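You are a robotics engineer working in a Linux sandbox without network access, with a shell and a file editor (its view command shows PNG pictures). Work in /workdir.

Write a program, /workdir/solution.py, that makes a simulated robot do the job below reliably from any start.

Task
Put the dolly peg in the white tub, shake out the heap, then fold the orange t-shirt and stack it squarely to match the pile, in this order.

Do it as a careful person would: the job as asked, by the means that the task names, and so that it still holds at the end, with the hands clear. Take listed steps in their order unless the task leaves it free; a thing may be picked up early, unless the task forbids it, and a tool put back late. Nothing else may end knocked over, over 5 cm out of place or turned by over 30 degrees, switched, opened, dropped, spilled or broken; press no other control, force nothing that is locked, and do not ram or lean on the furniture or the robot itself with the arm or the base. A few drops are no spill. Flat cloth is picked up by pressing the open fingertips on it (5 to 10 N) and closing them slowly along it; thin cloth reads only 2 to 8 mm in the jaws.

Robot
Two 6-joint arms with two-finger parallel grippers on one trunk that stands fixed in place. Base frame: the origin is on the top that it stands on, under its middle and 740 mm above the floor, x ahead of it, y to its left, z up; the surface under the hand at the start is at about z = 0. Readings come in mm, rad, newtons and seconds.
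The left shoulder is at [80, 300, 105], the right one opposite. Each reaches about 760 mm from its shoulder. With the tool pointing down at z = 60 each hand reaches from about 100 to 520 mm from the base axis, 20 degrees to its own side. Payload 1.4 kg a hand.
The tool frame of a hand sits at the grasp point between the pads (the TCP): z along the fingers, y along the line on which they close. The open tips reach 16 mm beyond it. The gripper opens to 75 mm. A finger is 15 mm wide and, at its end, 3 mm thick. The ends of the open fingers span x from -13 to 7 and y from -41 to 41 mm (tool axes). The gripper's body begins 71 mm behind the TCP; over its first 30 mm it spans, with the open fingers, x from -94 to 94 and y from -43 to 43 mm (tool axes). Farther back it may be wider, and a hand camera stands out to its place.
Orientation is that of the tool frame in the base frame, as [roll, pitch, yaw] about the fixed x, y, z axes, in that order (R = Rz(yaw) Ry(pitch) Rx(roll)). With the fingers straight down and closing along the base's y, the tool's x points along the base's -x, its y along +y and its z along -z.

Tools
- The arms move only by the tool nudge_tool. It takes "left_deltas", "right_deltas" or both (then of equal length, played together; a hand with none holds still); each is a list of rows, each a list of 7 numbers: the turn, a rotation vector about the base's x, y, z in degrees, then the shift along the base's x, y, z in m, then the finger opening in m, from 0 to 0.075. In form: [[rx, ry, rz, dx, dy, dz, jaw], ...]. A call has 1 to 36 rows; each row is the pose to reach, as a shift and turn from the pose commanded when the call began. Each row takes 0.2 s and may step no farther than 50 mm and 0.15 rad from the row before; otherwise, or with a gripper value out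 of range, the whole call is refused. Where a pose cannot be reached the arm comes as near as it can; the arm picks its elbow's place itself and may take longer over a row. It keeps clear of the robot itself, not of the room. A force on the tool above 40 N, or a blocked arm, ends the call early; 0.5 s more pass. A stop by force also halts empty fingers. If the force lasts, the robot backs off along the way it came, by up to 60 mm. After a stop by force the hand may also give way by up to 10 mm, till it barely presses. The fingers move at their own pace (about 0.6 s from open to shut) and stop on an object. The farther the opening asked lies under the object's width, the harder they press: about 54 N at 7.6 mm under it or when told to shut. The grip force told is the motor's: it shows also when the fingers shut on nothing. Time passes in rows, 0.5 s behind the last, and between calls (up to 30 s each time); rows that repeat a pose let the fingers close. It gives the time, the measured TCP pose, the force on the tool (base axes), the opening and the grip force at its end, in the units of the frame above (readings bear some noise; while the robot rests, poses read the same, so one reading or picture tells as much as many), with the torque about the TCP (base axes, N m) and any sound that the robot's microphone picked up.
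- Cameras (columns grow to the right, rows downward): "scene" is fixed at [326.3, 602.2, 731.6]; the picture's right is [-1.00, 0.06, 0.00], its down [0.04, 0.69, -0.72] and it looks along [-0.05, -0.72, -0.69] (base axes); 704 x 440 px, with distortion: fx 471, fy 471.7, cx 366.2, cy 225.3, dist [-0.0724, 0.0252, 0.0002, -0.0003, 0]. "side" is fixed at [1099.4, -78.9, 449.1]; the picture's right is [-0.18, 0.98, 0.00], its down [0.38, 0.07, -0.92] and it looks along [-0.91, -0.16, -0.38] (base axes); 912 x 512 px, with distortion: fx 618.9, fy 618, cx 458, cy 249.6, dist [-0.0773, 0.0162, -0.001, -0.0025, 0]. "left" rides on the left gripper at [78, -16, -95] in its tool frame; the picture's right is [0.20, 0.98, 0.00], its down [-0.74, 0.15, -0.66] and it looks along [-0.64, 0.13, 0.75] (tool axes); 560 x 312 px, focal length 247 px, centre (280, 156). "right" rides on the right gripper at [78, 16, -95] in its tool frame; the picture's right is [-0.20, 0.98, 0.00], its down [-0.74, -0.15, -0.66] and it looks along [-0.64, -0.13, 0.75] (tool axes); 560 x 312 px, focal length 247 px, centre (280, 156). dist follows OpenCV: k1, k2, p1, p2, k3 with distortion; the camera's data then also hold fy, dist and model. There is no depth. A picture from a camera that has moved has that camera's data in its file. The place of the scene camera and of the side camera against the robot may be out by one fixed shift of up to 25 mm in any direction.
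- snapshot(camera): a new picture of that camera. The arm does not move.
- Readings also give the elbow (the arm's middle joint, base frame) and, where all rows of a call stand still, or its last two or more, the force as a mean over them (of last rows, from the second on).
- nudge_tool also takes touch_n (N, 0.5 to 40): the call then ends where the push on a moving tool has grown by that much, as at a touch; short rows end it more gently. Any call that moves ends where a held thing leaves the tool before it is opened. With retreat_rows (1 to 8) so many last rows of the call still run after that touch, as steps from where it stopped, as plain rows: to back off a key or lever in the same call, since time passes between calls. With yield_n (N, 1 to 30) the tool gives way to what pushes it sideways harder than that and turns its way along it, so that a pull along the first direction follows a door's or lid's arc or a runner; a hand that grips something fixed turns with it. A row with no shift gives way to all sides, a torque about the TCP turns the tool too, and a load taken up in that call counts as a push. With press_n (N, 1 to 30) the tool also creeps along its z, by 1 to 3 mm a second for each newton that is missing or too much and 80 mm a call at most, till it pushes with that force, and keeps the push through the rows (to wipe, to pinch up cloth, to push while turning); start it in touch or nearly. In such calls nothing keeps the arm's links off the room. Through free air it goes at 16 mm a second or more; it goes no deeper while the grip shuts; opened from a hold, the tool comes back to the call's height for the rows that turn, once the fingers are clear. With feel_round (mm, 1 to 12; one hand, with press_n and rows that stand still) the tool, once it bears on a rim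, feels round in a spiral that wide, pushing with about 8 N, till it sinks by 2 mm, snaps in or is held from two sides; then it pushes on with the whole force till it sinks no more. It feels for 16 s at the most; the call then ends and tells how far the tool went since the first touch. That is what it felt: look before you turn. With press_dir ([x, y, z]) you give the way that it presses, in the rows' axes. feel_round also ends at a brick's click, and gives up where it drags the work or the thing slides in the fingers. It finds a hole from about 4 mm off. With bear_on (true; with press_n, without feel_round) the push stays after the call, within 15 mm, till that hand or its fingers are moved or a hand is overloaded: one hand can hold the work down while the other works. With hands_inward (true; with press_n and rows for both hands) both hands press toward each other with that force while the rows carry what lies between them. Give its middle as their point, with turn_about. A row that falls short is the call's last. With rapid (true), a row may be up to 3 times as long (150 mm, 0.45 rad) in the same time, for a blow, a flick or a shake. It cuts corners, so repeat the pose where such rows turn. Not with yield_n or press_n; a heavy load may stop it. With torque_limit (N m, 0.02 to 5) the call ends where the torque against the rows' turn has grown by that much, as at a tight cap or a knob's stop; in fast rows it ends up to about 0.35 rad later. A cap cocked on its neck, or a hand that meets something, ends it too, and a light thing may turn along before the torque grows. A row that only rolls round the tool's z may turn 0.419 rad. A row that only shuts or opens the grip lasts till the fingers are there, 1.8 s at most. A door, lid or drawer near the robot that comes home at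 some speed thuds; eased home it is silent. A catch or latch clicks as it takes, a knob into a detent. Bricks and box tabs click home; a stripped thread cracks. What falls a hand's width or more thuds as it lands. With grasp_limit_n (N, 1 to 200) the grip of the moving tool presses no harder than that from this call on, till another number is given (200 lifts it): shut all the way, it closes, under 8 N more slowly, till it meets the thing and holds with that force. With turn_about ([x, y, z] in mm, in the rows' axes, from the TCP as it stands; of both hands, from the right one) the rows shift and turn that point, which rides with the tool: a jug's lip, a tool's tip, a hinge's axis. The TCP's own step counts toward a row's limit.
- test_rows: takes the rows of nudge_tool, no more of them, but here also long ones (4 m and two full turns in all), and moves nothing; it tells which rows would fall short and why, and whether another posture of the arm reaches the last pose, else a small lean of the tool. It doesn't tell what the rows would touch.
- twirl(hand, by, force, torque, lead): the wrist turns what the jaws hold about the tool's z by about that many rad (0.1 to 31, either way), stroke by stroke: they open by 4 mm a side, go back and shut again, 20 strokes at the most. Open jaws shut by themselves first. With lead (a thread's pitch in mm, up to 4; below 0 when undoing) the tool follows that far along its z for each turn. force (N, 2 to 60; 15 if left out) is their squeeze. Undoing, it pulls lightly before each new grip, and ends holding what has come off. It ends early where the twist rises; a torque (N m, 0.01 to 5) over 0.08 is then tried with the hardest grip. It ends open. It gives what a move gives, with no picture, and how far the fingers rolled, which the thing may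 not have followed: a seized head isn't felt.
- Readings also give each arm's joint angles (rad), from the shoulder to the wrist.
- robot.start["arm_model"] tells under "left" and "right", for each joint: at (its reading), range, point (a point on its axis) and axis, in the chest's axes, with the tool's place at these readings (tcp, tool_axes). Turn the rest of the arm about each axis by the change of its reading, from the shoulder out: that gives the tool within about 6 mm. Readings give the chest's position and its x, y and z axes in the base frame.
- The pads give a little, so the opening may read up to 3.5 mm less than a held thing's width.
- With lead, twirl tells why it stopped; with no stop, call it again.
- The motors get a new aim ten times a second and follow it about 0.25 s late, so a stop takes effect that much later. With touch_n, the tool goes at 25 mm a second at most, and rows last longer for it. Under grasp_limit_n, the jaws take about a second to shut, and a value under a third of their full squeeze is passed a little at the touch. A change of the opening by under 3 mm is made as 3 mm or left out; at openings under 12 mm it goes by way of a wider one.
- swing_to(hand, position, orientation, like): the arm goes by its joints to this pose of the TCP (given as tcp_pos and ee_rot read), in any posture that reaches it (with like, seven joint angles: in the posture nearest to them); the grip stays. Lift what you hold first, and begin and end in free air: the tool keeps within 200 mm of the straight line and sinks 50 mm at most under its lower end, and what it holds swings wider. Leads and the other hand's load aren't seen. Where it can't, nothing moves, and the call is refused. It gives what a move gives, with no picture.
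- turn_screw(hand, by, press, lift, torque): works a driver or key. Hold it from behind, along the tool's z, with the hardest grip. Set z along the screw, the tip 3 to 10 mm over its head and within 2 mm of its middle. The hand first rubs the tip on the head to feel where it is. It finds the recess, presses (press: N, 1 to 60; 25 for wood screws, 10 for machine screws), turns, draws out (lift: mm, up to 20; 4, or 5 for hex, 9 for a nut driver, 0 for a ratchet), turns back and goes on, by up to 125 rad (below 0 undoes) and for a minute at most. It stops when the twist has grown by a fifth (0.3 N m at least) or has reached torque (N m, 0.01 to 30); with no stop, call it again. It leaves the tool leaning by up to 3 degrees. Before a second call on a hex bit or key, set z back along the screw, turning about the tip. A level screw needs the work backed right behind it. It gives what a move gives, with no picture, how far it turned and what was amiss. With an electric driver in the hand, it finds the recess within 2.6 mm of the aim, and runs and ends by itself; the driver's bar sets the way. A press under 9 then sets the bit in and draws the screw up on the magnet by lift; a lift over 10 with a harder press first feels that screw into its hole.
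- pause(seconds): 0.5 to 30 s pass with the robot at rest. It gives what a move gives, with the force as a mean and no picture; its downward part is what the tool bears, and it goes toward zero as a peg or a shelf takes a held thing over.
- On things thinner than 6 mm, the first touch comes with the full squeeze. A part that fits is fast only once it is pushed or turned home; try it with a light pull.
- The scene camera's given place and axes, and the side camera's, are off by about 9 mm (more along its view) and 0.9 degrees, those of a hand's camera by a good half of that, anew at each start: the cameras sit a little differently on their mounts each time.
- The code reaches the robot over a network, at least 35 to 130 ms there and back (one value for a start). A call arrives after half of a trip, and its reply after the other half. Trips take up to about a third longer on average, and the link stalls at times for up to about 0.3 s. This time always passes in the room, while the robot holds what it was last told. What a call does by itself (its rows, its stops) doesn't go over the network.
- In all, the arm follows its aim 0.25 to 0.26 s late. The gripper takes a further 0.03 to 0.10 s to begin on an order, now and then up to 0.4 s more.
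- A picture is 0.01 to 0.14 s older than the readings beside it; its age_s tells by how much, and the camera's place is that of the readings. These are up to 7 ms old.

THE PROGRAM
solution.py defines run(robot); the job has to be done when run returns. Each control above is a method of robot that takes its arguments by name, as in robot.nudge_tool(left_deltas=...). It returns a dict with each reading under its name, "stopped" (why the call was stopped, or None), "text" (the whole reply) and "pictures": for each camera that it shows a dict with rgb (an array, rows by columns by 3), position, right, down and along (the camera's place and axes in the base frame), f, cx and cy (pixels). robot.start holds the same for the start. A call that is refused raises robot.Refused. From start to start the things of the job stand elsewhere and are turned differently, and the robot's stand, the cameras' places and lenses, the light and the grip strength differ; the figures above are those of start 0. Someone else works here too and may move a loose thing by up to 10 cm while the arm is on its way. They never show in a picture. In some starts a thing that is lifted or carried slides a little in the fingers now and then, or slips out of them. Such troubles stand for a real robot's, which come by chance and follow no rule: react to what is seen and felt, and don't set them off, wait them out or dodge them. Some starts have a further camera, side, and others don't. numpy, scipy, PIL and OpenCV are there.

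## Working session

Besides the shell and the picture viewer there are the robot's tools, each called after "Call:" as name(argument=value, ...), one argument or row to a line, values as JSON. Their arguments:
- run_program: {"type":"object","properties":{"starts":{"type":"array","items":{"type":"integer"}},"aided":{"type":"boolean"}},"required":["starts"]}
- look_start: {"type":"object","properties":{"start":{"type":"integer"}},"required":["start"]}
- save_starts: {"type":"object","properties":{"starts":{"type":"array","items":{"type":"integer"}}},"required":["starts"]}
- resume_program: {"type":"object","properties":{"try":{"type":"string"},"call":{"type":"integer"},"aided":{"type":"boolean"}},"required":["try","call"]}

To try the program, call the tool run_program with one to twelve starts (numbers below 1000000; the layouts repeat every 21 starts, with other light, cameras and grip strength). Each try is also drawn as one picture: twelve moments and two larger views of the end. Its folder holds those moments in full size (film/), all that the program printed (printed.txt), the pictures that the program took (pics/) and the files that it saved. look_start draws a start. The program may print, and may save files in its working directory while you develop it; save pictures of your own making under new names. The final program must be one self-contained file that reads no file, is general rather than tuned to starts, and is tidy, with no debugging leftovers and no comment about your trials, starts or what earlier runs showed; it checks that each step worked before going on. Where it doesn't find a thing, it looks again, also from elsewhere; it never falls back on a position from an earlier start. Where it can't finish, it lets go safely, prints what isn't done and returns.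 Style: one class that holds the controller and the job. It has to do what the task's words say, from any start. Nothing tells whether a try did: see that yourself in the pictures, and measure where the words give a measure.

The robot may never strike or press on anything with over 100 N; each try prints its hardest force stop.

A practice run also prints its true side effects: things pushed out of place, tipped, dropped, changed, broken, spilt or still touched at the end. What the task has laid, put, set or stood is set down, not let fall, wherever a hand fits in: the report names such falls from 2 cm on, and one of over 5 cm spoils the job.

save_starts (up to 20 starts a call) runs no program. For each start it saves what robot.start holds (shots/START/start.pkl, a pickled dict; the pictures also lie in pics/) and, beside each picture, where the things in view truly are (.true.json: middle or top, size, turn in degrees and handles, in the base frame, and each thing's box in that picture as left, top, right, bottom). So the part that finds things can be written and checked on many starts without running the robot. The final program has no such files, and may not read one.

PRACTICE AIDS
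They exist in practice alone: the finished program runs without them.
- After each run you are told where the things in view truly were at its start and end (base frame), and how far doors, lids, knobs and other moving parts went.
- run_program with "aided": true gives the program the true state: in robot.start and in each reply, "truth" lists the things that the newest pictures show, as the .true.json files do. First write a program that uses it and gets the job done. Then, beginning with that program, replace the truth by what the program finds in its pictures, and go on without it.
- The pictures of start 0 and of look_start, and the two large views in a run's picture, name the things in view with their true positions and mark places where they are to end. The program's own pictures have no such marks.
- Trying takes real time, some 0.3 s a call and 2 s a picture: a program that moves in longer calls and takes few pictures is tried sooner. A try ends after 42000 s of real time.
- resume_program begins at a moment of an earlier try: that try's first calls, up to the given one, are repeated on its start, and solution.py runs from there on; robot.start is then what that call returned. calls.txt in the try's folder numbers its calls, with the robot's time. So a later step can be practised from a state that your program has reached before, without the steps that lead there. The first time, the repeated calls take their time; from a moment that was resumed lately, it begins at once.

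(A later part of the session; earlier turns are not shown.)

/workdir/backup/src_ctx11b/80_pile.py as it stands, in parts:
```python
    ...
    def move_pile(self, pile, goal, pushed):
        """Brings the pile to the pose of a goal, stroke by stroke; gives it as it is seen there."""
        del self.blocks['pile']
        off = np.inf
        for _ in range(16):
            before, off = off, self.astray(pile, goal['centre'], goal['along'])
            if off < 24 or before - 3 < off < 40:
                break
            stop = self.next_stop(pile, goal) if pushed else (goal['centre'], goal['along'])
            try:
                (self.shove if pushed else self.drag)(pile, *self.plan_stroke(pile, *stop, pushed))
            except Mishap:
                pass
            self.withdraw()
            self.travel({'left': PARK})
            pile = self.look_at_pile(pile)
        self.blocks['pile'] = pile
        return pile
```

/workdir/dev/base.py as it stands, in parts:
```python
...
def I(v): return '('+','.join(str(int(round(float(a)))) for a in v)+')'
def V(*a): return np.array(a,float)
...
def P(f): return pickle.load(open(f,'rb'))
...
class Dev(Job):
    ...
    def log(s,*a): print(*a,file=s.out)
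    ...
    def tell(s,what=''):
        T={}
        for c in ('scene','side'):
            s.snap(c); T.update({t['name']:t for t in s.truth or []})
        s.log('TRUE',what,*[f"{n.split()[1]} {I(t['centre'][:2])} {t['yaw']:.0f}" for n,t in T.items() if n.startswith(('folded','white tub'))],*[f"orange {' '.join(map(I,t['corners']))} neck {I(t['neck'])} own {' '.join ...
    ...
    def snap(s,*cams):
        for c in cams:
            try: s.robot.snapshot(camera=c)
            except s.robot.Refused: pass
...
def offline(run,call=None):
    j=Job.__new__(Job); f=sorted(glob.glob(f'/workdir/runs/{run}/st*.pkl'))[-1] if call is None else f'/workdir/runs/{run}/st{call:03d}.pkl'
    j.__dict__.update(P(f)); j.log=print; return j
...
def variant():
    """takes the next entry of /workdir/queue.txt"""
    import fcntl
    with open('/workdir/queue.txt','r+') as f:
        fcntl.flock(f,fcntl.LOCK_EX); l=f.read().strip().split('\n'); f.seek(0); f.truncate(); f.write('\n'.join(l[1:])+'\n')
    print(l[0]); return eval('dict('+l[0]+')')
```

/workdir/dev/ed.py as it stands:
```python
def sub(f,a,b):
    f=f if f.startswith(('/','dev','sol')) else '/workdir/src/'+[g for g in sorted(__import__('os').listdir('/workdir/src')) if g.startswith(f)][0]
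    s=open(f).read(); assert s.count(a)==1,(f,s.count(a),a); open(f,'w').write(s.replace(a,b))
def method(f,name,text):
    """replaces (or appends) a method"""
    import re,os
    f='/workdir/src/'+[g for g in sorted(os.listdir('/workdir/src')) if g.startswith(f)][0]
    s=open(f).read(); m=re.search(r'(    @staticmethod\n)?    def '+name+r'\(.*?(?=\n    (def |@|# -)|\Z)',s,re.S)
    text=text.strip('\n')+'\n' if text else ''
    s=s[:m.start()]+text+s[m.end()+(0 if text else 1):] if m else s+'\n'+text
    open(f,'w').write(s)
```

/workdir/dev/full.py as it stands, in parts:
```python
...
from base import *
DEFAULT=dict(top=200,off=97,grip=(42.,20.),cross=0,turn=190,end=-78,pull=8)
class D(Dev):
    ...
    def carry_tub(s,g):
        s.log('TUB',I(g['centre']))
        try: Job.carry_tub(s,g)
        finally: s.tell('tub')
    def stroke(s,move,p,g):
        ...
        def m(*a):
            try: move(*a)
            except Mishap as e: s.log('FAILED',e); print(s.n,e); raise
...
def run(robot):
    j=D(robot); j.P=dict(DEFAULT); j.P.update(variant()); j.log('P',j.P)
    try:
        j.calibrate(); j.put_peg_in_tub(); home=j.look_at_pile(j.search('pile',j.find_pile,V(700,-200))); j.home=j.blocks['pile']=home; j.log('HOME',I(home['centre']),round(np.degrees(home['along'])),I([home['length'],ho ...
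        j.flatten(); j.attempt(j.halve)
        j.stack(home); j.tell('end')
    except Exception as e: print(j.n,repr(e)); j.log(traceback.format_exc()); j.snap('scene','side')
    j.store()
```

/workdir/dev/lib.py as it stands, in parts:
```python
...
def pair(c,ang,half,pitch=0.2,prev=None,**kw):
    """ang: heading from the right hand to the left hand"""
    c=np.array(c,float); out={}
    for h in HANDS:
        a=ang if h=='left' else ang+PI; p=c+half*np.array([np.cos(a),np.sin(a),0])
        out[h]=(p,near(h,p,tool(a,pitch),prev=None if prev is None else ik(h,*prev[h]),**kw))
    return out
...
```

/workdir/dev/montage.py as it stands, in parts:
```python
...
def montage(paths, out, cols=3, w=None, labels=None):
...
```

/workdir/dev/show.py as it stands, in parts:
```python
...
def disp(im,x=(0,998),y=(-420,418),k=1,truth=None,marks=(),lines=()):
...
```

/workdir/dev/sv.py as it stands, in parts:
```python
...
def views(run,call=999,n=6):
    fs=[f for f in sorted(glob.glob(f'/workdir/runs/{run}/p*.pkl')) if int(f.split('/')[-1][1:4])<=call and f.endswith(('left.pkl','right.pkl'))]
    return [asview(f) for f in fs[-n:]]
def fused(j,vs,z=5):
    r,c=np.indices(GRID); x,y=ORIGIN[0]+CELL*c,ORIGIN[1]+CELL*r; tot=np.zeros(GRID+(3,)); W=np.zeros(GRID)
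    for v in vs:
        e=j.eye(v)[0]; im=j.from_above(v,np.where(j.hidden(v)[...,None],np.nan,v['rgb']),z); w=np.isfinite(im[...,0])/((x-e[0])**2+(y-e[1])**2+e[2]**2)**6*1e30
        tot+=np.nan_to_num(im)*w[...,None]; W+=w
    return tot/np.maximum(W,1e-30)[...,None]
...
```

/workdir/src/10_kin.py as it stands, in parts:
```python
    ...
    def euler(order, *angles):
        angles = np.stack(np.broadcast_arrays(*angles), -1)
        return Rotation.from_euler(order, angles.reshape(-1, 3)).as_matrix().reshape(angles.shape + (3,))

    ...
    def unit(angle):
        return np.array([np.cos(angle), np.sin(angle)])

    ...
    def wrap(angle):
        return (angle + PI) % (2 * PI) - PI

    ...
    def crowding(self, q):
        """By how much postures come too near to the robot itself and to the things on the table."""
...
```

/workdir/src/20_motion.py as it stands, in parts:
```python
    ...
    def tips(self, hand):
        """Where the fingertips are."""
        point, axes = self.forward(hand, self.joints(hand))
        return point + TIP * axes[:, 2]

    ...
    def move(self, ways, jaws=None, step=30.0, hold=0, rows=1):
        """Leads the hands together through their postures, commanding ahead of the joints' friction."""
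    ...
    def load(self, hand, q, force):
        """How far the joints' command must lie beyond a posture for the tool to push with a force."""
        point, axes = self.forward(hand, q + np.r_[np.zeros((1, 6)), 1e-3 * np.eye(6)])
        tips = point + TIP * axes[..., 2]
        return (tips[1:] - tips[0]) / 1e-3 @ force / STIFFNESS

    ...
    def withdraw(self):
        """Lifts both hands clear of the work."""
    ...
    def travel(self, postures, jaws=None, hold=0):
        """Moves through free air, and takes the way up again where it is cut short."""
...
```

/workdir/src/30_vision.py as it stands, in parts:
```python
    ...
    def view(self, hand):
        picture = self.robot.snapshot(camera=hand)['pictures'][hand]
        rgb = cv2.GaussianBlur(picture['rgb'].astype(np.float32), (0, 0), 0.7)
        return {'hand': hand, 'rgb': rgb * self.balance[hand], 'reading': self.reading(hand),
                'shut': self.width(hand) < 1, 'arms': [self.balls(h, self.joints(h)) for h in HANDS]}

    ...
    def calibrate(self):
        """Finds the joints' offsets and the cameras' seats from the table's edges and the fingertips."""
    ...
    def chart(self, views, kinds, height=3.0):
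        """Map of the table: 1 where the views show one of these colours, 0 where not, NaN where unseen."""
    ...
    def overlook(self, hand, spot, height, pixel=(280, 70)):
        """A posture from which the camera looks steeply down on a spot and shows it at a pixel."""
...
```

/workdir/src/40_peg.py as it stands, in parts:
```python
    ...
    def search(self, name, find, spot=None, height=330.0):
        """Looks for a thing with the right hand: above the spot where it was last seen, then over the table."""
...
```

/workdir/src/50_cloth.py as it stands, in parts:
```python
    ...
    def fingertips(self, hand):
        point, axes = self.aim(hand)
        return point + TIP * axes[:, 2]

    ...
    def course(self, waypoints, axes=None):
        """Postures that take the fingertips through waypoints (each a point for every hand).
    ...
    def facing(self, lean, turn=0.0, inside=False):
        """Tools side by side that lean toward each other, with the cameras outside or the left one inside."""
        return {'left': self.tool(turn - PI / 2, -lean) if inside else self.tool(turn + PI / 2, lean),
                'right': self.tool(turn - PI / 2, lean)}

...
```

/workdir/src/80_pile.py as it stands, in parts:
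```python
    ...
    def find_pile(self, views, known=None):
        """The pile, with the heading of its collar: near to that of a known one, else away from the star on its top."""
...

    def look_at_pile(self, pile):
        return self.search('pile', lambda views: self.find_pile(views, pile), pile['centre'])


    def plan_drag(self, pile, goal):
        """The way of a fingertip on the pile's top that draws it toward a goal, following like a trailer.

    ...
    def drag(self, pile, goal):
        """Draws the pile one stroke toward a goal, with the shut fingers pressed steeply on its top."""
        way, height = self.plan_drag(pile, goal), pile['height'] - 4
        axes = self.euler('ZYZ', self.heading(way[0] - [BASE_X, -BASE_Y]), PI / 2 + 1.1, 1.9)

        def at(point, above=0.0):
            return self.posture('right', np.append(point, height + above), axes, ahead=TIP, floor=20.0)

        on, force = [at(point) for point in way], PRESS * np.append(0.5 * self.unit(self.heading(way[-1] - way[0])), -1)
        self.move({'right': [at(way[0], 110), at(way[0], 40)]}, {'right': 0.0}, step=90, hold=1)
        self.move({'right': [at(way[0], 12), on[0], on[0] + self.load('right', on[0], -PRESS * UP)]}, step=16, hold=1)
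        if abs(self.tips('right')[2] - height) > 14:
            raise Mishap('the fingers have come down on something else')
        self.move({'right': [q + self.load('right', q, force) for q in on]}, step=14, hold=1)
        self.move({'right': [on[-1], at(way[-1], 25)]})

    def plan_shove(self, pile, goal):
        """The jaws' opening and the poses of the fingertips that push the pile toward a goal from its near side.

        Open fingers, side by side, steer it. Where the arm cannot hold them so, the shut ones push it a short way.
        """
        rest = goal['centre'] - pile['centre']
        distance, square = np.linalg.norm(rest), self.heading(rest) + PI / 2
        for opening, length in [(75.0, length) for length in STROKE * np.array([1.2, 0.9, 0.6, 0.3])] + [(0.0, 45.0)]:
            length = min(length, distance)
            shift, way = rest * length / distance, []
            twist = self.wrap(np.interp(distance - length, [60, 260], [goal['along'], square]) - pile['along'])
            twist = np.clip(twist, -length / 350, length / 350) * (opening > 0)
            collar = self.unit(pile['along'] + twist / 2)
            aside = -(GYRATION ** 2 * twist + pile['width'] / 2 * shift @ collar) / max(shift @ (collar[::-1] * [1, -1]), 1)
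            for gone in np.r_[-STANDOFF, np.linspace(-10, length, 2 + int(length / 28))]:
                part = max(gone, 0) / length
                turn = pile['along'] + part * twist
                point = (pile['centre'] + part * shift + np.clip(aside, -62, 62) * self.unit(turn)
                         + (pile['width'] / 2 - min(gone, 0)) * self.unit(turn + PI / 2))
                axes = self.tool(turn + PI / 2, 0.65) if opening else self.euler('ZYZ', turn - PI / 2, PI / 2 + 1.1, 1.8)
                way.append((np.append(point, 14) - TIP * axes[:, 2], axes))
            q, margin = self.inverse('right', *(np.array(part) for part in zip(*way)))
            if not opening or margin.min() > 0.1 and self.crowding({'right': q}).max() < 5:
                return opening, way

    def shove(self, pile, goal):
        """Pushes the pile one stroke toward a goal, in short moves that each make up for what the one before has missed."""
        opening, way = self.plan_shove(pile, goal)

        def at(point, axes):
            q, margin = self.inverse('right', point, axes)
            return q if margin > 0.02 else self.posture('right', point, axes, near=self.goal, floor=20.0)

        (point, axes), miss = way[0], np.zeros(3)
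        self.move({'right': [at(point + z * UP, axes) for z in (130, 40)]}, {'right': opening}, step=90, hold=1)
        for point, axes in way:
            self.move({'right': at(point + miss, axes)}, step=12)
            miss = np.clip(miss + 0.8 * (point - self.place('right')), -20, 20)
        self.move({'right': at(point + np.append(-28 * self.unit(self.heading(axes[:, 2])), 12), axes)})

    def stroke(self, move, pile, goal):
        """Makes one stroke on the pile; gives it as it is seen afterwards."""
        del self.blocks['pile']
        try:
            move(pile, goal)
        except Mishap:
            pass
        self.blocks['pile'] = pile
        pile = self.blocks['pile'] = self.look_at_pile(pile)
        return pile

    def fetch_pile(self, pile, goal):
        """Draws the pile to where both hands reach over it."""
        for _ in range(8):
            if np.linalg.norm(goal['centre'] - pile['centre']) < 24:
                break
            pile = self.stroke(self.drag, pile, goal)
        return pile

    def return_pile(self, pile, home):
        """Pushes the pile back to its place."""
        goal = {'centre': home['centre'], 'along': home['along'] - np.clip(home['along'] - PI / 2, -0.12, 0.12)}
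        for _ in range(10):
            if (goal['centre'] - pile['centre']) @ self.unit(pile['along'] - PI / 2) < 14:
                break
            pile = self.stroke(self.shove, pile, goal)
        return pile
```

```bash
cd /workdir && cat > dev/pv.py <<'E'
"""pv.py run:k ... : the two views and the chart before the k-th shove"""
import sys; sys.path.insert(0,'/workdir/dev')
from sv import *
import re
ims=[];labs=[]
for a in sys.argv[1:]:
    r,k=a.split(':'); L=open(f'/workdir/runs/{r}/log.txt').read().split('\n'); i=[i for i,l in enumerate(L) if l.startswith('STROKE shove')][int(k)]
    c=int(re.match(r'\[(\d+)',L[i+1])[1]); j=offline(r,c); vs=views(r,c,2); cx,cy=eval(L[i].split()[3])
    ch=j.chart(vs,['blue','orange'],58.); f=fused(j,vs,58.); f[ch>0.5]*=[1,0.6,1]
    ims+=[cv2.resize(np.uint8(np.clip(v['rgb'][...,::-1],0,255)),None,fx=0.8,fy=0.8) for v in vs]+[disp(f,(cx-170,cx+170),(cy-200,cy+200),0.74,vs[-1]['truth'])]; labs+=[a]*3
montage(ims,'/workdir/view/a.png',3,None,labs)
E
python3 dev/pv.py 049_start0:2 049_start6:2 049_start7:1
```

```text
(no output)
```

View /workdir/view/a.png

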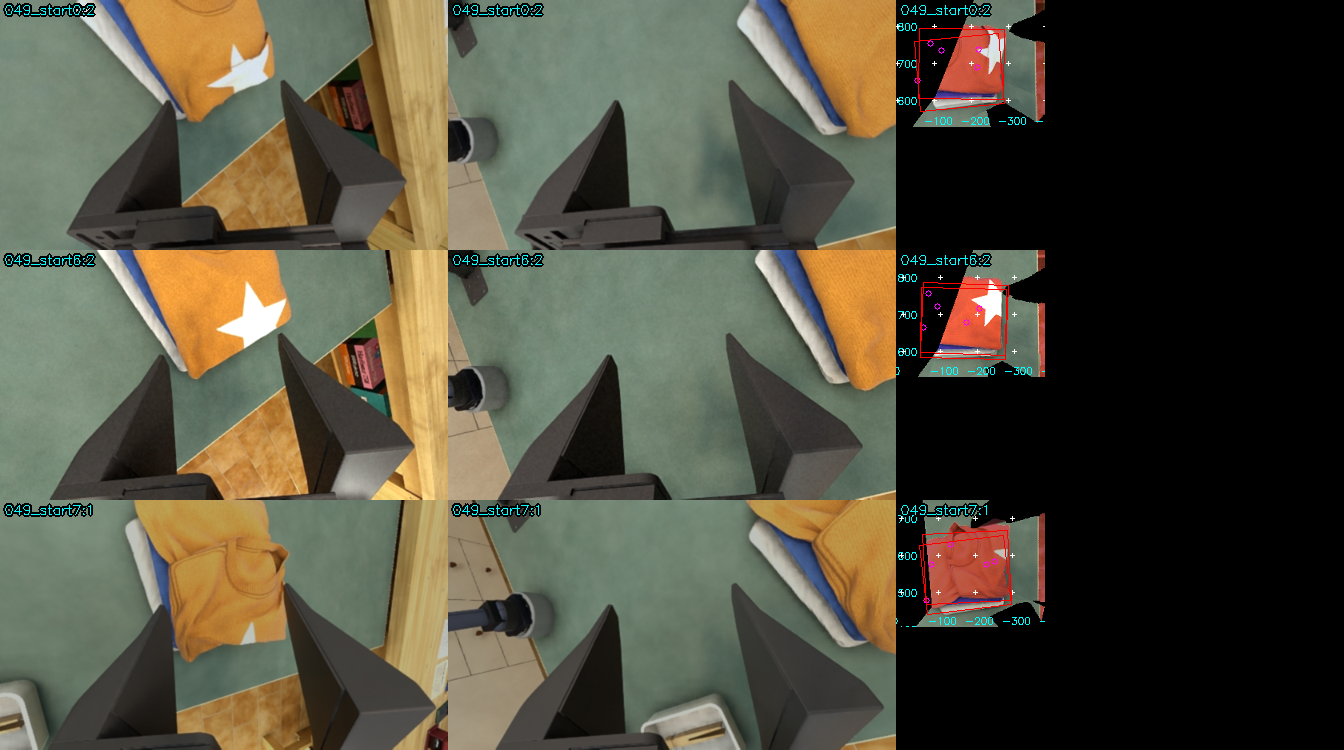

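```bash
cd /workdir && grep -vE '^\[[0-9]+\] (travel|rise)' runs/049_start8/log.txt | awk '/^\[17[0-9]\]/{p=1} /TUB/{p=0} /^LAY/{p=1} p' | cut -c1-200 | head -64; for s in 10 14; do grep -E '^(LOOK|RELEASE|MISHAP|HUNG|TUB|LAY)' runs/049_start$s/log.txt | tr '\n' ';' | sed 's/flatten//g'; echo; done; cat > dev/times.py <<'E'
import re,sys,glob
for d in sorted(glob.glob(f'/workdir/runs/{sys.argv[1]}_*'),key=lambda d:int(d.split('start')[-1].split('_')[0])):
    t=0; out=[]
    for l in open(d+'/log.txt'):
        m=re.search(r' t=\d+/(\d+)',l)
        if m: t=int(m[1])
        if l.startswith('RELEASE'): out.append(f'{l.split()[2][:6]} {t}')
        if l.startswith('MISHAP'): out.append('!')
    print(d.split('start')[-1],*out,'end',t)
E
python3 dev/times.py 049
```

```text
[172] pinch<take_line t=217/1522  |l (372,179,51) e(4,3,1) F(1,1,2) w=42.2 |r (380,-100,49) e(2,0,-2) F(1,0,2) w=42.1
[173] pinch<take_line t=219/1534  |l (368,179,20) e(7,0,11) F(1,1,12) w=42.2 |r (377,-102,20) e(7,3,13) F(0,0,8) w=42.1
[174] pinch<take_line t=219/1544  |l (368,179,20) e(7,0,10) F(0,0,10) w=42.2 |r (377,-102,20) e(7,3,12) F(-2,0,7) w=42.1
[175] pinch<take_line t=227/1683  |l (367,179,20) e(6,0,9) F(-1,1,7) w=3.0 |r (377,-102,20) e(7,3,12) F(-2,0,8) w=3.8
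[176] pinch<take_line t=228/1698  |l (372,178,36) e(3,2,-5) F(1,0,-2) w=3.0 |r (378,-101,36) e(1,-1,-4) F(-1,0,-2) w=3.8
[177] halve<attempt t=231/1740 stopped in row 9 (right hand): the force on the tool passed its limit at 40 N (the readings are from after the stop); the commanded pose is now the measured one |l (360,
     > stops so far: 1, the hardest at 40 N
     > stopped in row 9 (right hand): the force on the tool passed its limit at 40 N (the readings are from after the stop); the commanded pose is now the measured one
MISHAP a move was cut short
[178] put_down<put_down t=232/1794  |l (361,185,25) e(-2,-2,2) F(0,-1,3) w=2.9 |r (366,-97,23) e(-6,-2,0) F(0,1,5) w=3.8
     > stops so far: 1, the hardest at 40 N
RELEASE 178 put_down
[180] release<release t=234/1858  |l (366,183,24) e(3,-4,1) F(1,-1,1) w=44.8 |r (372,-93,23) e(-1,2,0) F(-2,1,3) w=44.5
     > stops so far: 1, the hardest at 40 N
[181] release<release t=235/1876  |l (370,183,88) e(7,-5,1) F(0,0,-1) w=44.8 |r (375,-91,88) e(2,4,0) F(0,1,-1) w=44.5
     > stops so far: 1, the hardest at 40 N
     > stops so far: 1, the hardest at 40 N
[183] swing_to time_s: 237.3 left_tcp_pos: [358.1, 191.6, 164.1] left_ee_rot: [3.017, 0.34, 1.576] left_contact_force: [-1.3, -0.9, -2.9] left_wrist_torque: [0.0, -0.02, 0.05] left_grip_width: 44.8 le
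[184] swing_to time_s: 238.1 left_tcp_pos: [357.3, 191.8, 164.1] left_ee_rot: [3.02, 0.338, 1.578] left_contact_force: [-0.9, -1.3, -2.6] left_wrist_torque: [0.05, -0.06, 0.1] left_grip_width: 44.8 le
     > stops so far: 1, the hardest at 40 N
     > stops so far: 1, the hardest at 40 N
     > stops so far: 1, the hardest at 40 N
LOOK 193 attempt
    own (329,184,8) (349,-111,8) (389,-122,1) (435,209,2) neck (363,40,2) open 0.27 top 50.0 box (349,-111,8) (426,-127,17) (444,209,10) (329,184,8)
MEASURE (388,192) [ 0.2  -0.98] (130,336,38558)
[195] pinch<take_line t=251/1904  |l (435,75,66) e(-10,3,-4) F(0,1,0) w=74.9 |r (363,51,64) e(-2,-2,-6) F(-1,-1,1) w=75.0
     > stops so far: 1, the hardest at 40 N
    refind left (468,74) (0,0)
    refind right (342,48) (6,0)
[198] pinch<take_line t=252/1925  |l (445,75,46) e(0,2,-4) F(0,0,1) w=42.1 |r (372,50,50) e(1,-2,0) F(0,0,2) w=41.5
     > stops so far: 1, the hardest at 40 N
[199] pinch<take_line t=256/1995  |l (441,72,24) e(-3,-8,24) F(3,0,11) w=42.1 |r (381,56,31) e(27,24,43) F(0,1,12) w=41.0
     > stops so far: 1, the hardest at 40 N
[200] pinch<take_line t=258/2030  |l (444,77,23) e(-1,-2,17) F(-5,3,4) w=42.1 |r (372,49,26) e(16,11,22) F(0,-3,3) w=41.5
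     > stops so far: 1, the hardest at 40 N
[201] pinch<take_line t=265/2163  |l (440,78,24) e(-5,-1,18) F(-6,2,5) w=3.2 |r (370,50,25) e(14,12,21) F(1,-1,3) w=1.9
     > stops so far: 1, the hardest at 40 N
[202] pinch<take_line t=266/2201  |l (443,77,29) e(-2,4,-10) F(5,-1,1) w=3.1 |r (376,48,35) e(5,-5,-5) F(0,1,-2) w=1.9
     > stops so far: 1, the hardest at 40 N
[203] halve<attempt t=272/2308  |l (296,208,281) e(1,2,3) F(3,-1,2) w=3.1 |r (364,187,276) e(-6,2,1) F(-5,-5,-4) w=1.9
     > stops so far: 1, the hardest at 40 N
[204] halve<attempt t=277/2407  |l (318,-33,27) e(1,2,8) F(-2,6,3) w=3.0 |r (395,-47,24) e(-4,2,4) F(-1,2,3) w=1.9
     > stops so far: 1, the hardest at 40 N
RELEASE 204 halve
[206] release<release t=279/2438  |l (322,-42,36) e(5,-8,16) F(-1,2,2) w=39.8 |r (395,-49,23) e(-4,-1,2) F(-1,0,2) w=39.8
     > stops so far: 1, the hardest at 40 N
[207] release<release t=280/2465  |l (319,-36,90) e(1,-2,6) F(0,0,-1) w=40.0 |r (401,-49,82) e(1,0,-4) F(-1,1,-1) w=39.8
     > stops so far: 1, the hardest at 40 N
     > stops so far: 1, the hardest at 40 N
LAY (446,-182) 98
[273] pinch<take_line t=373/2608  |l (227,73,63) e(-1,-1,-4) F(-1,0,2) w=74.8 |r (244,-6,61) e(-1,-3,-6) F(0,-1,2) w=75.0
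     > stops so far: 1, the hardest at 40 N
    refind left (228,80) (0,0)
    refind right (248,-8) (0,0)
[276] pinch<take_line t=375/2621  |l (228,74,44) e(-1,0,-3) F(1,0,2) w=49.8 |r (244,-5,45) e(-1,-1,-2) F(-1,0,2) w=50.3
     > stops so far: 1, the hardest at 40 N
[277] pinch<take_line t=378/2685  |l (227,74,20) e(14,-20,25) F(-5,0,13) w=49.6 |r (255,4,26) e(15,21,27) F(0,-1,12) w=50.0
     > stops so far: 1, the hardest at 40 N
[278] pinch<take_line t=379/2716  |l (226,71,23) e(12,-23,24) F(2,-4,6) w=49.8 |r (247,-2,25) e(9,16,16) F(3,2,3) w=50.2
     > stops so far: 1, the hardest at 40 N
[279] pinch<take_line t=381/2757  |l (216,72,19) e(3,-22,20) F(0,-3,6) w=0.0 |r (245,-7,20) e(7,12,11) F(3,2,2) w=1.7
     > stops so far: 1, the hardest at 40 N
[280] pinch<take_line t=382/2779  |l (233,78,34) e(5,4,-3) F(-1,0,-2) w=0.0 |r (242,-5,36) e(-3,-1,-1) F(3,1,0) w=1.7
     > stops so far: 1, the hardest at 40 N
LOOK 75 ;HUNG 101 shake_out 368;RELEASE 108 shake_out;LOOK 121 ;HUNG 139 spread 433;RELEASE 140 spread;LOOK 153 ;HUNG 166 shake_out 404;RELEASE 173 shake_out;LOOK 186 ;HUNG 200 shake_out 515;RELEASE 207 shake_out;
LOOK 75 ;HUNG 107 shake_out 471;RELEASE 114 shake_out;LOOK 128 ;HUNG 142 spread 331;RELEASE 143 spread;LOOK 159 ;HUNG 174 spread 345;RELEASE 175 spread;LOOK 191 ;LOOK 201 attempt;RELEASE 212 halve;TUB (225,-348);LOOK 279 attempt;LAY (447,-181) 94;RELEASE 295 lay_on;
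0 shake_ 945 spread 1321 halve 1866 lay_on 2493 end 3036
2 shake_ 912 spread 1450 halve 1861 lay_on 2588 end 3014
3 shake_ 1053 spread 1584 halve 1901 lay_on 2545 end 3095
5 shake_ 1032 spread 1559 halve 1967 lay_on 2507 end 2984
6 shake_ 979 spread 1597 halve 1948 lay_on 2582 end 3053
7 shake_ 945 spread 1414 halve 1826 lay_on 2275 end 2940
8 shake_ 1001 spread 1464 ! put_do 1794 halve 2407 ! put_do 2792 ! put_do 2974 end 3008
10 shake_ 1108 spread 1917 shake_ 2467 shake_ 3030 end 3046
13 shake_ 906 spread 1450 halve 1830 lay_on 2371 end 2896
14 shake_ 1034 spread 1616 spread 2043 halve 2425 lay_on 2988 end 3030
19 shake_ 1213 spread 1656 halve 2011 lay_on 2782 end 3208
20 shake_ 898 ! put_do 1206 spread 1714 halve 2064 lay_on 2656 end 3121
```

```bash
cd /workdir && grep -E '^\[17[67]\]' runs/049_start8/log.txt | cut -c150-400; grep -hE 'halve<attempt' runs/049_start{3,6,13}/log.txt | cut -c1-170; python3 - <<'E'
import sys; sys.path.insert(0,'dev')
from base import *
j=offline('049_start8',176); j.P={}; span=np.linalg.norm(j.fingertips('left')-j.fingertips('right'))+6; print(span)
way = ((370, 45, 120, 0), (370, 45, 270, 0), (360, 70, 270, 0.5), (350, 120, 270, 1.0), (335, 200, 265, 1.5))
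w=j.course([j.pair(x, z, span, y, turn) for x, y, z, turn in way],[j.facing(0.3, turn) for *_, turn in way])
for h in HANDS: print(h); print(np.array([j.goal[h]]+w[h]))
E
grep -A3 '^17[67]' runs/049_start8/calls.txt | cut -c1-300; cat runs/049_start8/dyn.pkl >/dev/null; python3 - <<'E'
import pickle,numpy as np
np.set_printoptions(precision=2,suppress=True,linewidth=200)
f=open('/workdir/runs/049_start8/dyn.pkl','rb')
try:
    while 1:
        n,d=pickle.load(f)
        if n in(176,177,178): print(n,d['right'])
except EOFError: pass
E
S=0.62 X='(60,720)' Y='(-300,400)' python3 dev/sv.py 049_start10:121 049_start10:153 049_start10:186 049_start14:159
```

```text
the commanded pose is now the measured one |l (360,188,271) e(0,0,0) F(-1,0,-1) w=2.9 |r (370,-97,279) e(0,0,0) F(1,1,2) w=3.8
[176] halve<attempt t=235/1848  |l (188,218,276) e(-4,4,-2) F(1,1,1) w=3.8 |r (460,179,276) e(-6,2,2) F(-4,-6,-4) w=3.8
[177] halve<attempt t=239/1901  |l (221,-24,24) e(-1,9,2) F(-1,4,8) w=3.8 |r (494,-35,27) e(-1,11,3) F(6,5,3) w=3.8
[176] halve<attempt t=236/1890  |l (185,217,275) e(-6,3,-3) F(1,0,2) w=3.8 |r (464,181,279) e(-2,3,5) F(-3,-2,-1) w=3.8
[177] halve<attempt t=240/1948  |l (220,-27,25) e(1,6,3) F(0,4,1) w=3.8 |r (493,-40,29) e(-2,6,5) F(3,4,3) w=3.8
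[176] halve<attempt t=236/1750  |l (186,217,277) e(-2,3,-1) F(2,3,1) w=3.1 |r (463,181,270) e(-6,4,-4) F(-5,-5,-4) w=4.3
[177] halve<attempt t=240/1830  |l (221,-29,26) e(3,4,3) F(-2,3,1) w=3.1 |r (495,-41,26) e(-3,5,2) F(6,4,2) w=4.0
274.1602645849111
left
[[ 0.39  0.25  1.87  0.93  1.34 -1.14]
 [ 0.34  0.12  1.64  1.22  1.31 -1.2 ]
 [ 0.33 -0.02  1.25  1.41  1.3  -1.11]
 [ 0.37 -0.27  1.45  1.41  1.33 -0.7 ]
 [ 0.48 -0.48  1.58  1.41  1.47 -0.13]
 [ 0.51 -0.69  1.71  1.42  1.6   0.38]]
right
[[ 0.57  0.4   1.67  0.95  1.36 -1.02]
 [ 0.57  0.27  1.46  1.19  1.33 -0.98]
 [ 0.56  0.15  1.06  1.41  1.32 -0.92]
 [ 0.58  0.36  0.83  1.41  1.3  -1.33]
 [ 0.66  0.59  0.59  1.32  1.21 -1.76]
 [ 0.81  0.77  0.57  0.9   1.15 -1.93]]
176 227.6 s nudge_tool
177 230.6 s nudge_tool
178 232.5 s nudge_tool
179 232.7 s snapshot
180 234.1 s nudge_tool
176 (array([ 0.55,  0.38,  1.65,  1.01,  1.34, -1.09]), array([ 0.56,  0.41,  1.67,  0.98,  1.34, -1.08]), [-0.7, 0.4, -2.0], [0.08, -0.01, -0.03], array([-0.01, -0.01, -0.02,  0.03,  0.01, -0.01]))
177 (array([ 0.55,  0.17,  1.07,  1.44,  1.28, -1.  ]), array([ 0.55,  0.17,  1.07,  1.44,  1.28, -1.  ]), [1.3, 1.0, 1.8], [-0.02, 0.01, -0.01], array([0., 0., 0., 0., 0., 0.]))
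178 (array([ 0.54,  0.3 ,  1.95,  0.66,  1.26, -1.05]), array([ 0.55,  0.28,  1.92,  0.72,  1.27, -1.02]), [-0.4, 1.0, 5.0], [-0.08, 0.0, -0.03], array([-0.01,  0.01,  0.02, -0.03, -0.02, -0.01]))
```

View /workdir/view/a.png

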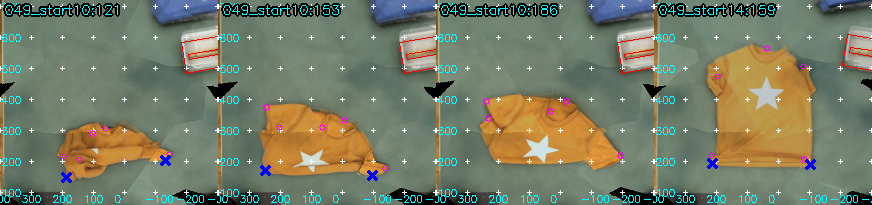

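```bash
cd /workdir && python3 - <<'E'
import sys; sys.path.insert(0,'dev')
from ed import *
method('80','plan_shove','''
    def plan_shove(self, pile, goal):
        """The way of a fingertip on the pile's near side that pushes it toward a goal, and that side's inward heading."""
        rest = goal['centre'] - pile['centre']
        distance, half = np.linalg.norm(rest), goal['width'] / 2
        length = min(STROKE, distance)
        shift, along = rest * length / distance, np.interp(distance - length, [40, 240], [goal['along'], self.heading(rest) + PI / 2])
        twist = np.clip(self.wrap(along - pile['along']), -length / 350, length / 350)
        inward = pile['along'] + twist / 2 - PI / 2
        aside = -(GYRATION ** 2 * twist + half * shift @ self.unit(inward + PI / 2)) / max(shift @ self.unit(inward), 1)
        gone = np.r_[-STANDOFF, -18, np.linspace(5, length, 2 + int(length / 30))]
        part = np.maximum(gone, 0) / length
        turn = pile['along'] + part * twist
        way = np.outer(shift, part) + np.clip(aside, -75, 75) * self.unit(turn) + (half - np.minimum(gone, 0)) * self.unit(turn + PI / 2)
        return pile['centre'] + way.T, inward
''')
method('80','shove','''
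    def shove(self, pile, goal):
        """Pushes the lowest shirt one stroke toward a goal, in short moves that each make up for what the last has missed.

        The fingertips keep just off the table, where they would jam. Gives how far they went.
        """
        way, inward = self.plan_shove(pile, goal)
        heading = inward + np.clip(self.heading(way[-1] - [BASE_X, -BASE_Y]) - inward, -0.3, 0.3)
        axes, miss = self.euler('ZYZ', heading, PI / 2 + 1.05, 1.8), np.zeros(3)

        def at(point):
            return self.posture('right', point, axes, ahead=TIP, floor=20.0)

        self.move({'right': [at(np.append(way[0], z)) for z in (140, 50)]}, {'right': 0.0}, step=90, hold=1)
        for count, point in enumerate(np.c_[way, np.full(len(way), self.P['low'])]):
            q = at(point + miss)
            self.move({'right': q + (count > 1) * self.load('right', q, np.append(self.P['push'] * self.unit(inward), 0))}, step=12)
            miss = np.clip(miss + (point - self.tips('right')) * [0.8, 0.8, 0.6 * (count < 2)], -20, 20)
        self.move({'right': at(point + np.append(-28 * self.unit(inward), 14))})
        return way[-1] - way[2]
''')
sub('80','''        self.move({'right': [on[-1], at(way[-1], 25)]})
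''','''        self.move({'right': [on[-1], at(way[-1], 25)]})
        return way[-1] - way[0]
''')
sub('80','with the shut fingers pressed steeply on its top."""','with the shut fingers pressed steeply on its top; gives how far they went."""')
method('80','stroke','''
    def stroke(self, move, pile, goal):
        """Makes one stroke on the pile; gives it as it is seen afterwards."""
        del self.blocks['pile']
        try:
            pile = {**pile, 'centre': pile['centre'] + move(pile, goal)}
        except Mishap:
            pass
        return self.look_at_pile(pile)
''')
method('80','look_at_pile','''
    def look_at_pile(self, pile):
        self.blocks['pile'] = pile
        self.blocks['pile'] = self.search('pile', lambda views: self.find_pile(views, pile), pile['centre'])
        return self.blocks['pile']
''')
sub('80',"goal = {'centre': home['centre'], 'along'","goal = {**home, 'along'")
sub('90',"pile = self.blocks['pile'] = self.look_at_pile(","pile = self.look_at_pile(")
method('40','search','''
    def look_down(self, spot):
        """Views of a spot from the right hand, with the fingers to either side of it."""
        self.withdraw()
        views = []
        for pixel in ((150, 125), (410, 125)):
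            posture = {'right': self.overlook('right', spot, 330.0, pixel)}
            if not views or self.crowding(posture) == 0:
                self.travel(posture, {'right': 0.0}, hold=3)
                views.append(self.view('right'))
        return views

    def search(self, name, find, spot=None):
        """Looks for a thing where it was last seen, then over the table, and at last from right above it."""
        for spot in ([] if spot is None else [spot]) + [(x, y) for x in (500, 700, 300) for y in (-260, -60)]:
            thing = find(self.look_down(spot))
            if thing is not None and np.linalg.norm(thing['centre'] - spot) > 45:
                thing = find(self.look_down(thing['centre'])) or thing
            if thing is not None:
                return thing
        raise RuntimeError(f'the {name} was not found')
''')
sub('dev/full.py',"try: move(*a)","try: return move(*a)")
sub('dev/full.py',"top=200,off=97,grip=(42.,20.),cross=0,turn=190,end=-78,pull=8","top=207,off=97,grip=(42.,26.),cross=0,turn=189,end=-80,pull=8,low=11,push=5")
E
cat > solution.py <<'E'
import sys; sys.path.insert(0,'/workdir/dev')
from full import *
def run(robot):
    j=D(robot); j.P=dict(DEFAULT); j.P.update(variant()); j.log('P',j.P)
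    try:
        j.calibrate(); j.travel({'left':PARK}); tub=j.search('tub',j.find_tub); home=j.look_at_pile(j.search('pile',j.find_pile,V(700,-200))); j.log('HOME',I(home['centre']),round(np.degrees(home['along'])),I([home['length'],home['width']]))
        j.carry_tub({'centre':V(430,75),'along':PI/2})
        pile=j.fetch_pile(home,{'centre':V(530,-178),'along':PI/2}); j.tell('laid')
        j.return_pile(pile,home); j.carry_tub(tub)
    except Exception as e: print(j.n,repr(e)); j.log(traceback.format_exc()); j.snap('scene','side')
E
cat > queue.txt <<'E'
low=8,push=3.5
low=8,push=3.5
low=8,push=3.5
low=12,push=3.5
low=12,push=3.5
low=12,push=3.5
E
python3 dev/mock.py 3 2>&1 | tail -3; cat /tmp/mock_start3/log.txt | tail -5; printf 'low=8,push=3.5\nlow=8,push=3.5\nlow=8,push=3.5\nlow=12,push=3.5\nlow=12,push=3.5\nlow=12,push=3.5\n' > queue.txt
```

```text
mock ok 3 54 s
low=8,push=3.5
63 RuntimeError('the pile was not found')
    j.calibrate(); j.travel({'left':PARK}); tub=j.search('tub',j.find_tub); home=j.look_at_pile(j.search('pile',j.find_pile,V(700,-200))); j.log('HOME',I(home['centre']),round(np.degrees(home['along'])),I([home['length'],home['width']]))
                                                                                                ~~~~~~~~^^^^^^^^^^^^^^^^^^^^^^^^^^^^^^^^
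  File "job", line 626, in search
RuntimeError: the pile was not found
```

```bash
cd /workdir; cat solution.py; cat queue.txt; wc -l src/*.py dev/*.py
```

```text
import sys; sys.path.insert(0,'/workdir/dev')
from full import *
def run(robot):
    j=D(robot); j.P=dict(DEFAULT); j.P.update(variant()); j.log('P',j.P)
    try:
        j.calibrate(); j.travel({'left':PARK}); tub=j.search('tub',j.find_tub); home=j.look_at_pile(j.search('pile',j.find_pile,V(700,-200))); j.log('HOME',I(home['centre']),round(np.degrees(home['along'])),I([home['length'],home['width']]))
        j.carry_tub({'centre':V(430,75),'along':PI/2})
        pile=j.fetch_pile(home,{'centre':V(530,-178),'along':PI/2}); j.tell('laid')
        j.return_pile(pile,home); j.carry_tub(tub)
    except Exception as e: print(j.n,repr(e)); j.log(traceback.format_exc()); j.snap('scene','side')
low=8,push=3.5
low=8,push=3.5
low=8,push=3.5
low=12,push=3.5
low=12,push=3.5
low=12,push=3.5
    86 src/00_head.py
   130 src/10_kin.py
   158 src/20_motion.py
   214 src/30_vision.py
   117 src/40_peg.py
   131 src/50_cloth.py
   174 src/60_unfold.py
    88 src/70_fold.py
   120 src/80_pile.py
    25 src/90_job.py
    83 dev/base.py
    44 dev/cal.py
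    40 dev/cal2.py
    33 dev/cal3.py
    17 dev/col.py
    38 dev/coll.py
    21 dev/cov.py
    42 dev/design.py
    42 dev/design2.py
    10 dev/dr.py
    16 dev/dry.py
    22 dev/dyn.py
    11 dev/ed.py
    15 dev/endv.py
    17 dev/exp.py
    37 dev/full.py
    43 dev/h.py
    29 dev/kin.py
    10 dev/lab.py
   226 dev/lib.py
    12 dev/looks.py
    43 dev/mock.py
    18 dev/montage.py
    17 dev/orth.py
    16 dev/ov.py
    34 dev/plan.py
    11 dev/pv.py
    11 dev/rel.py
    28 dev/res.py
    28 dev/show.py
     8 dev/sides.py
    21 dev/stage.py
    20 dev/strokes.py
    20 dev/sv.py
     9 dev/times.py
    20 dev/touch.py
    15 dev/trk.py
    28 dev/x043.py
    32 dev/x044.py
    20 dev/xv.py
  2450 total
```

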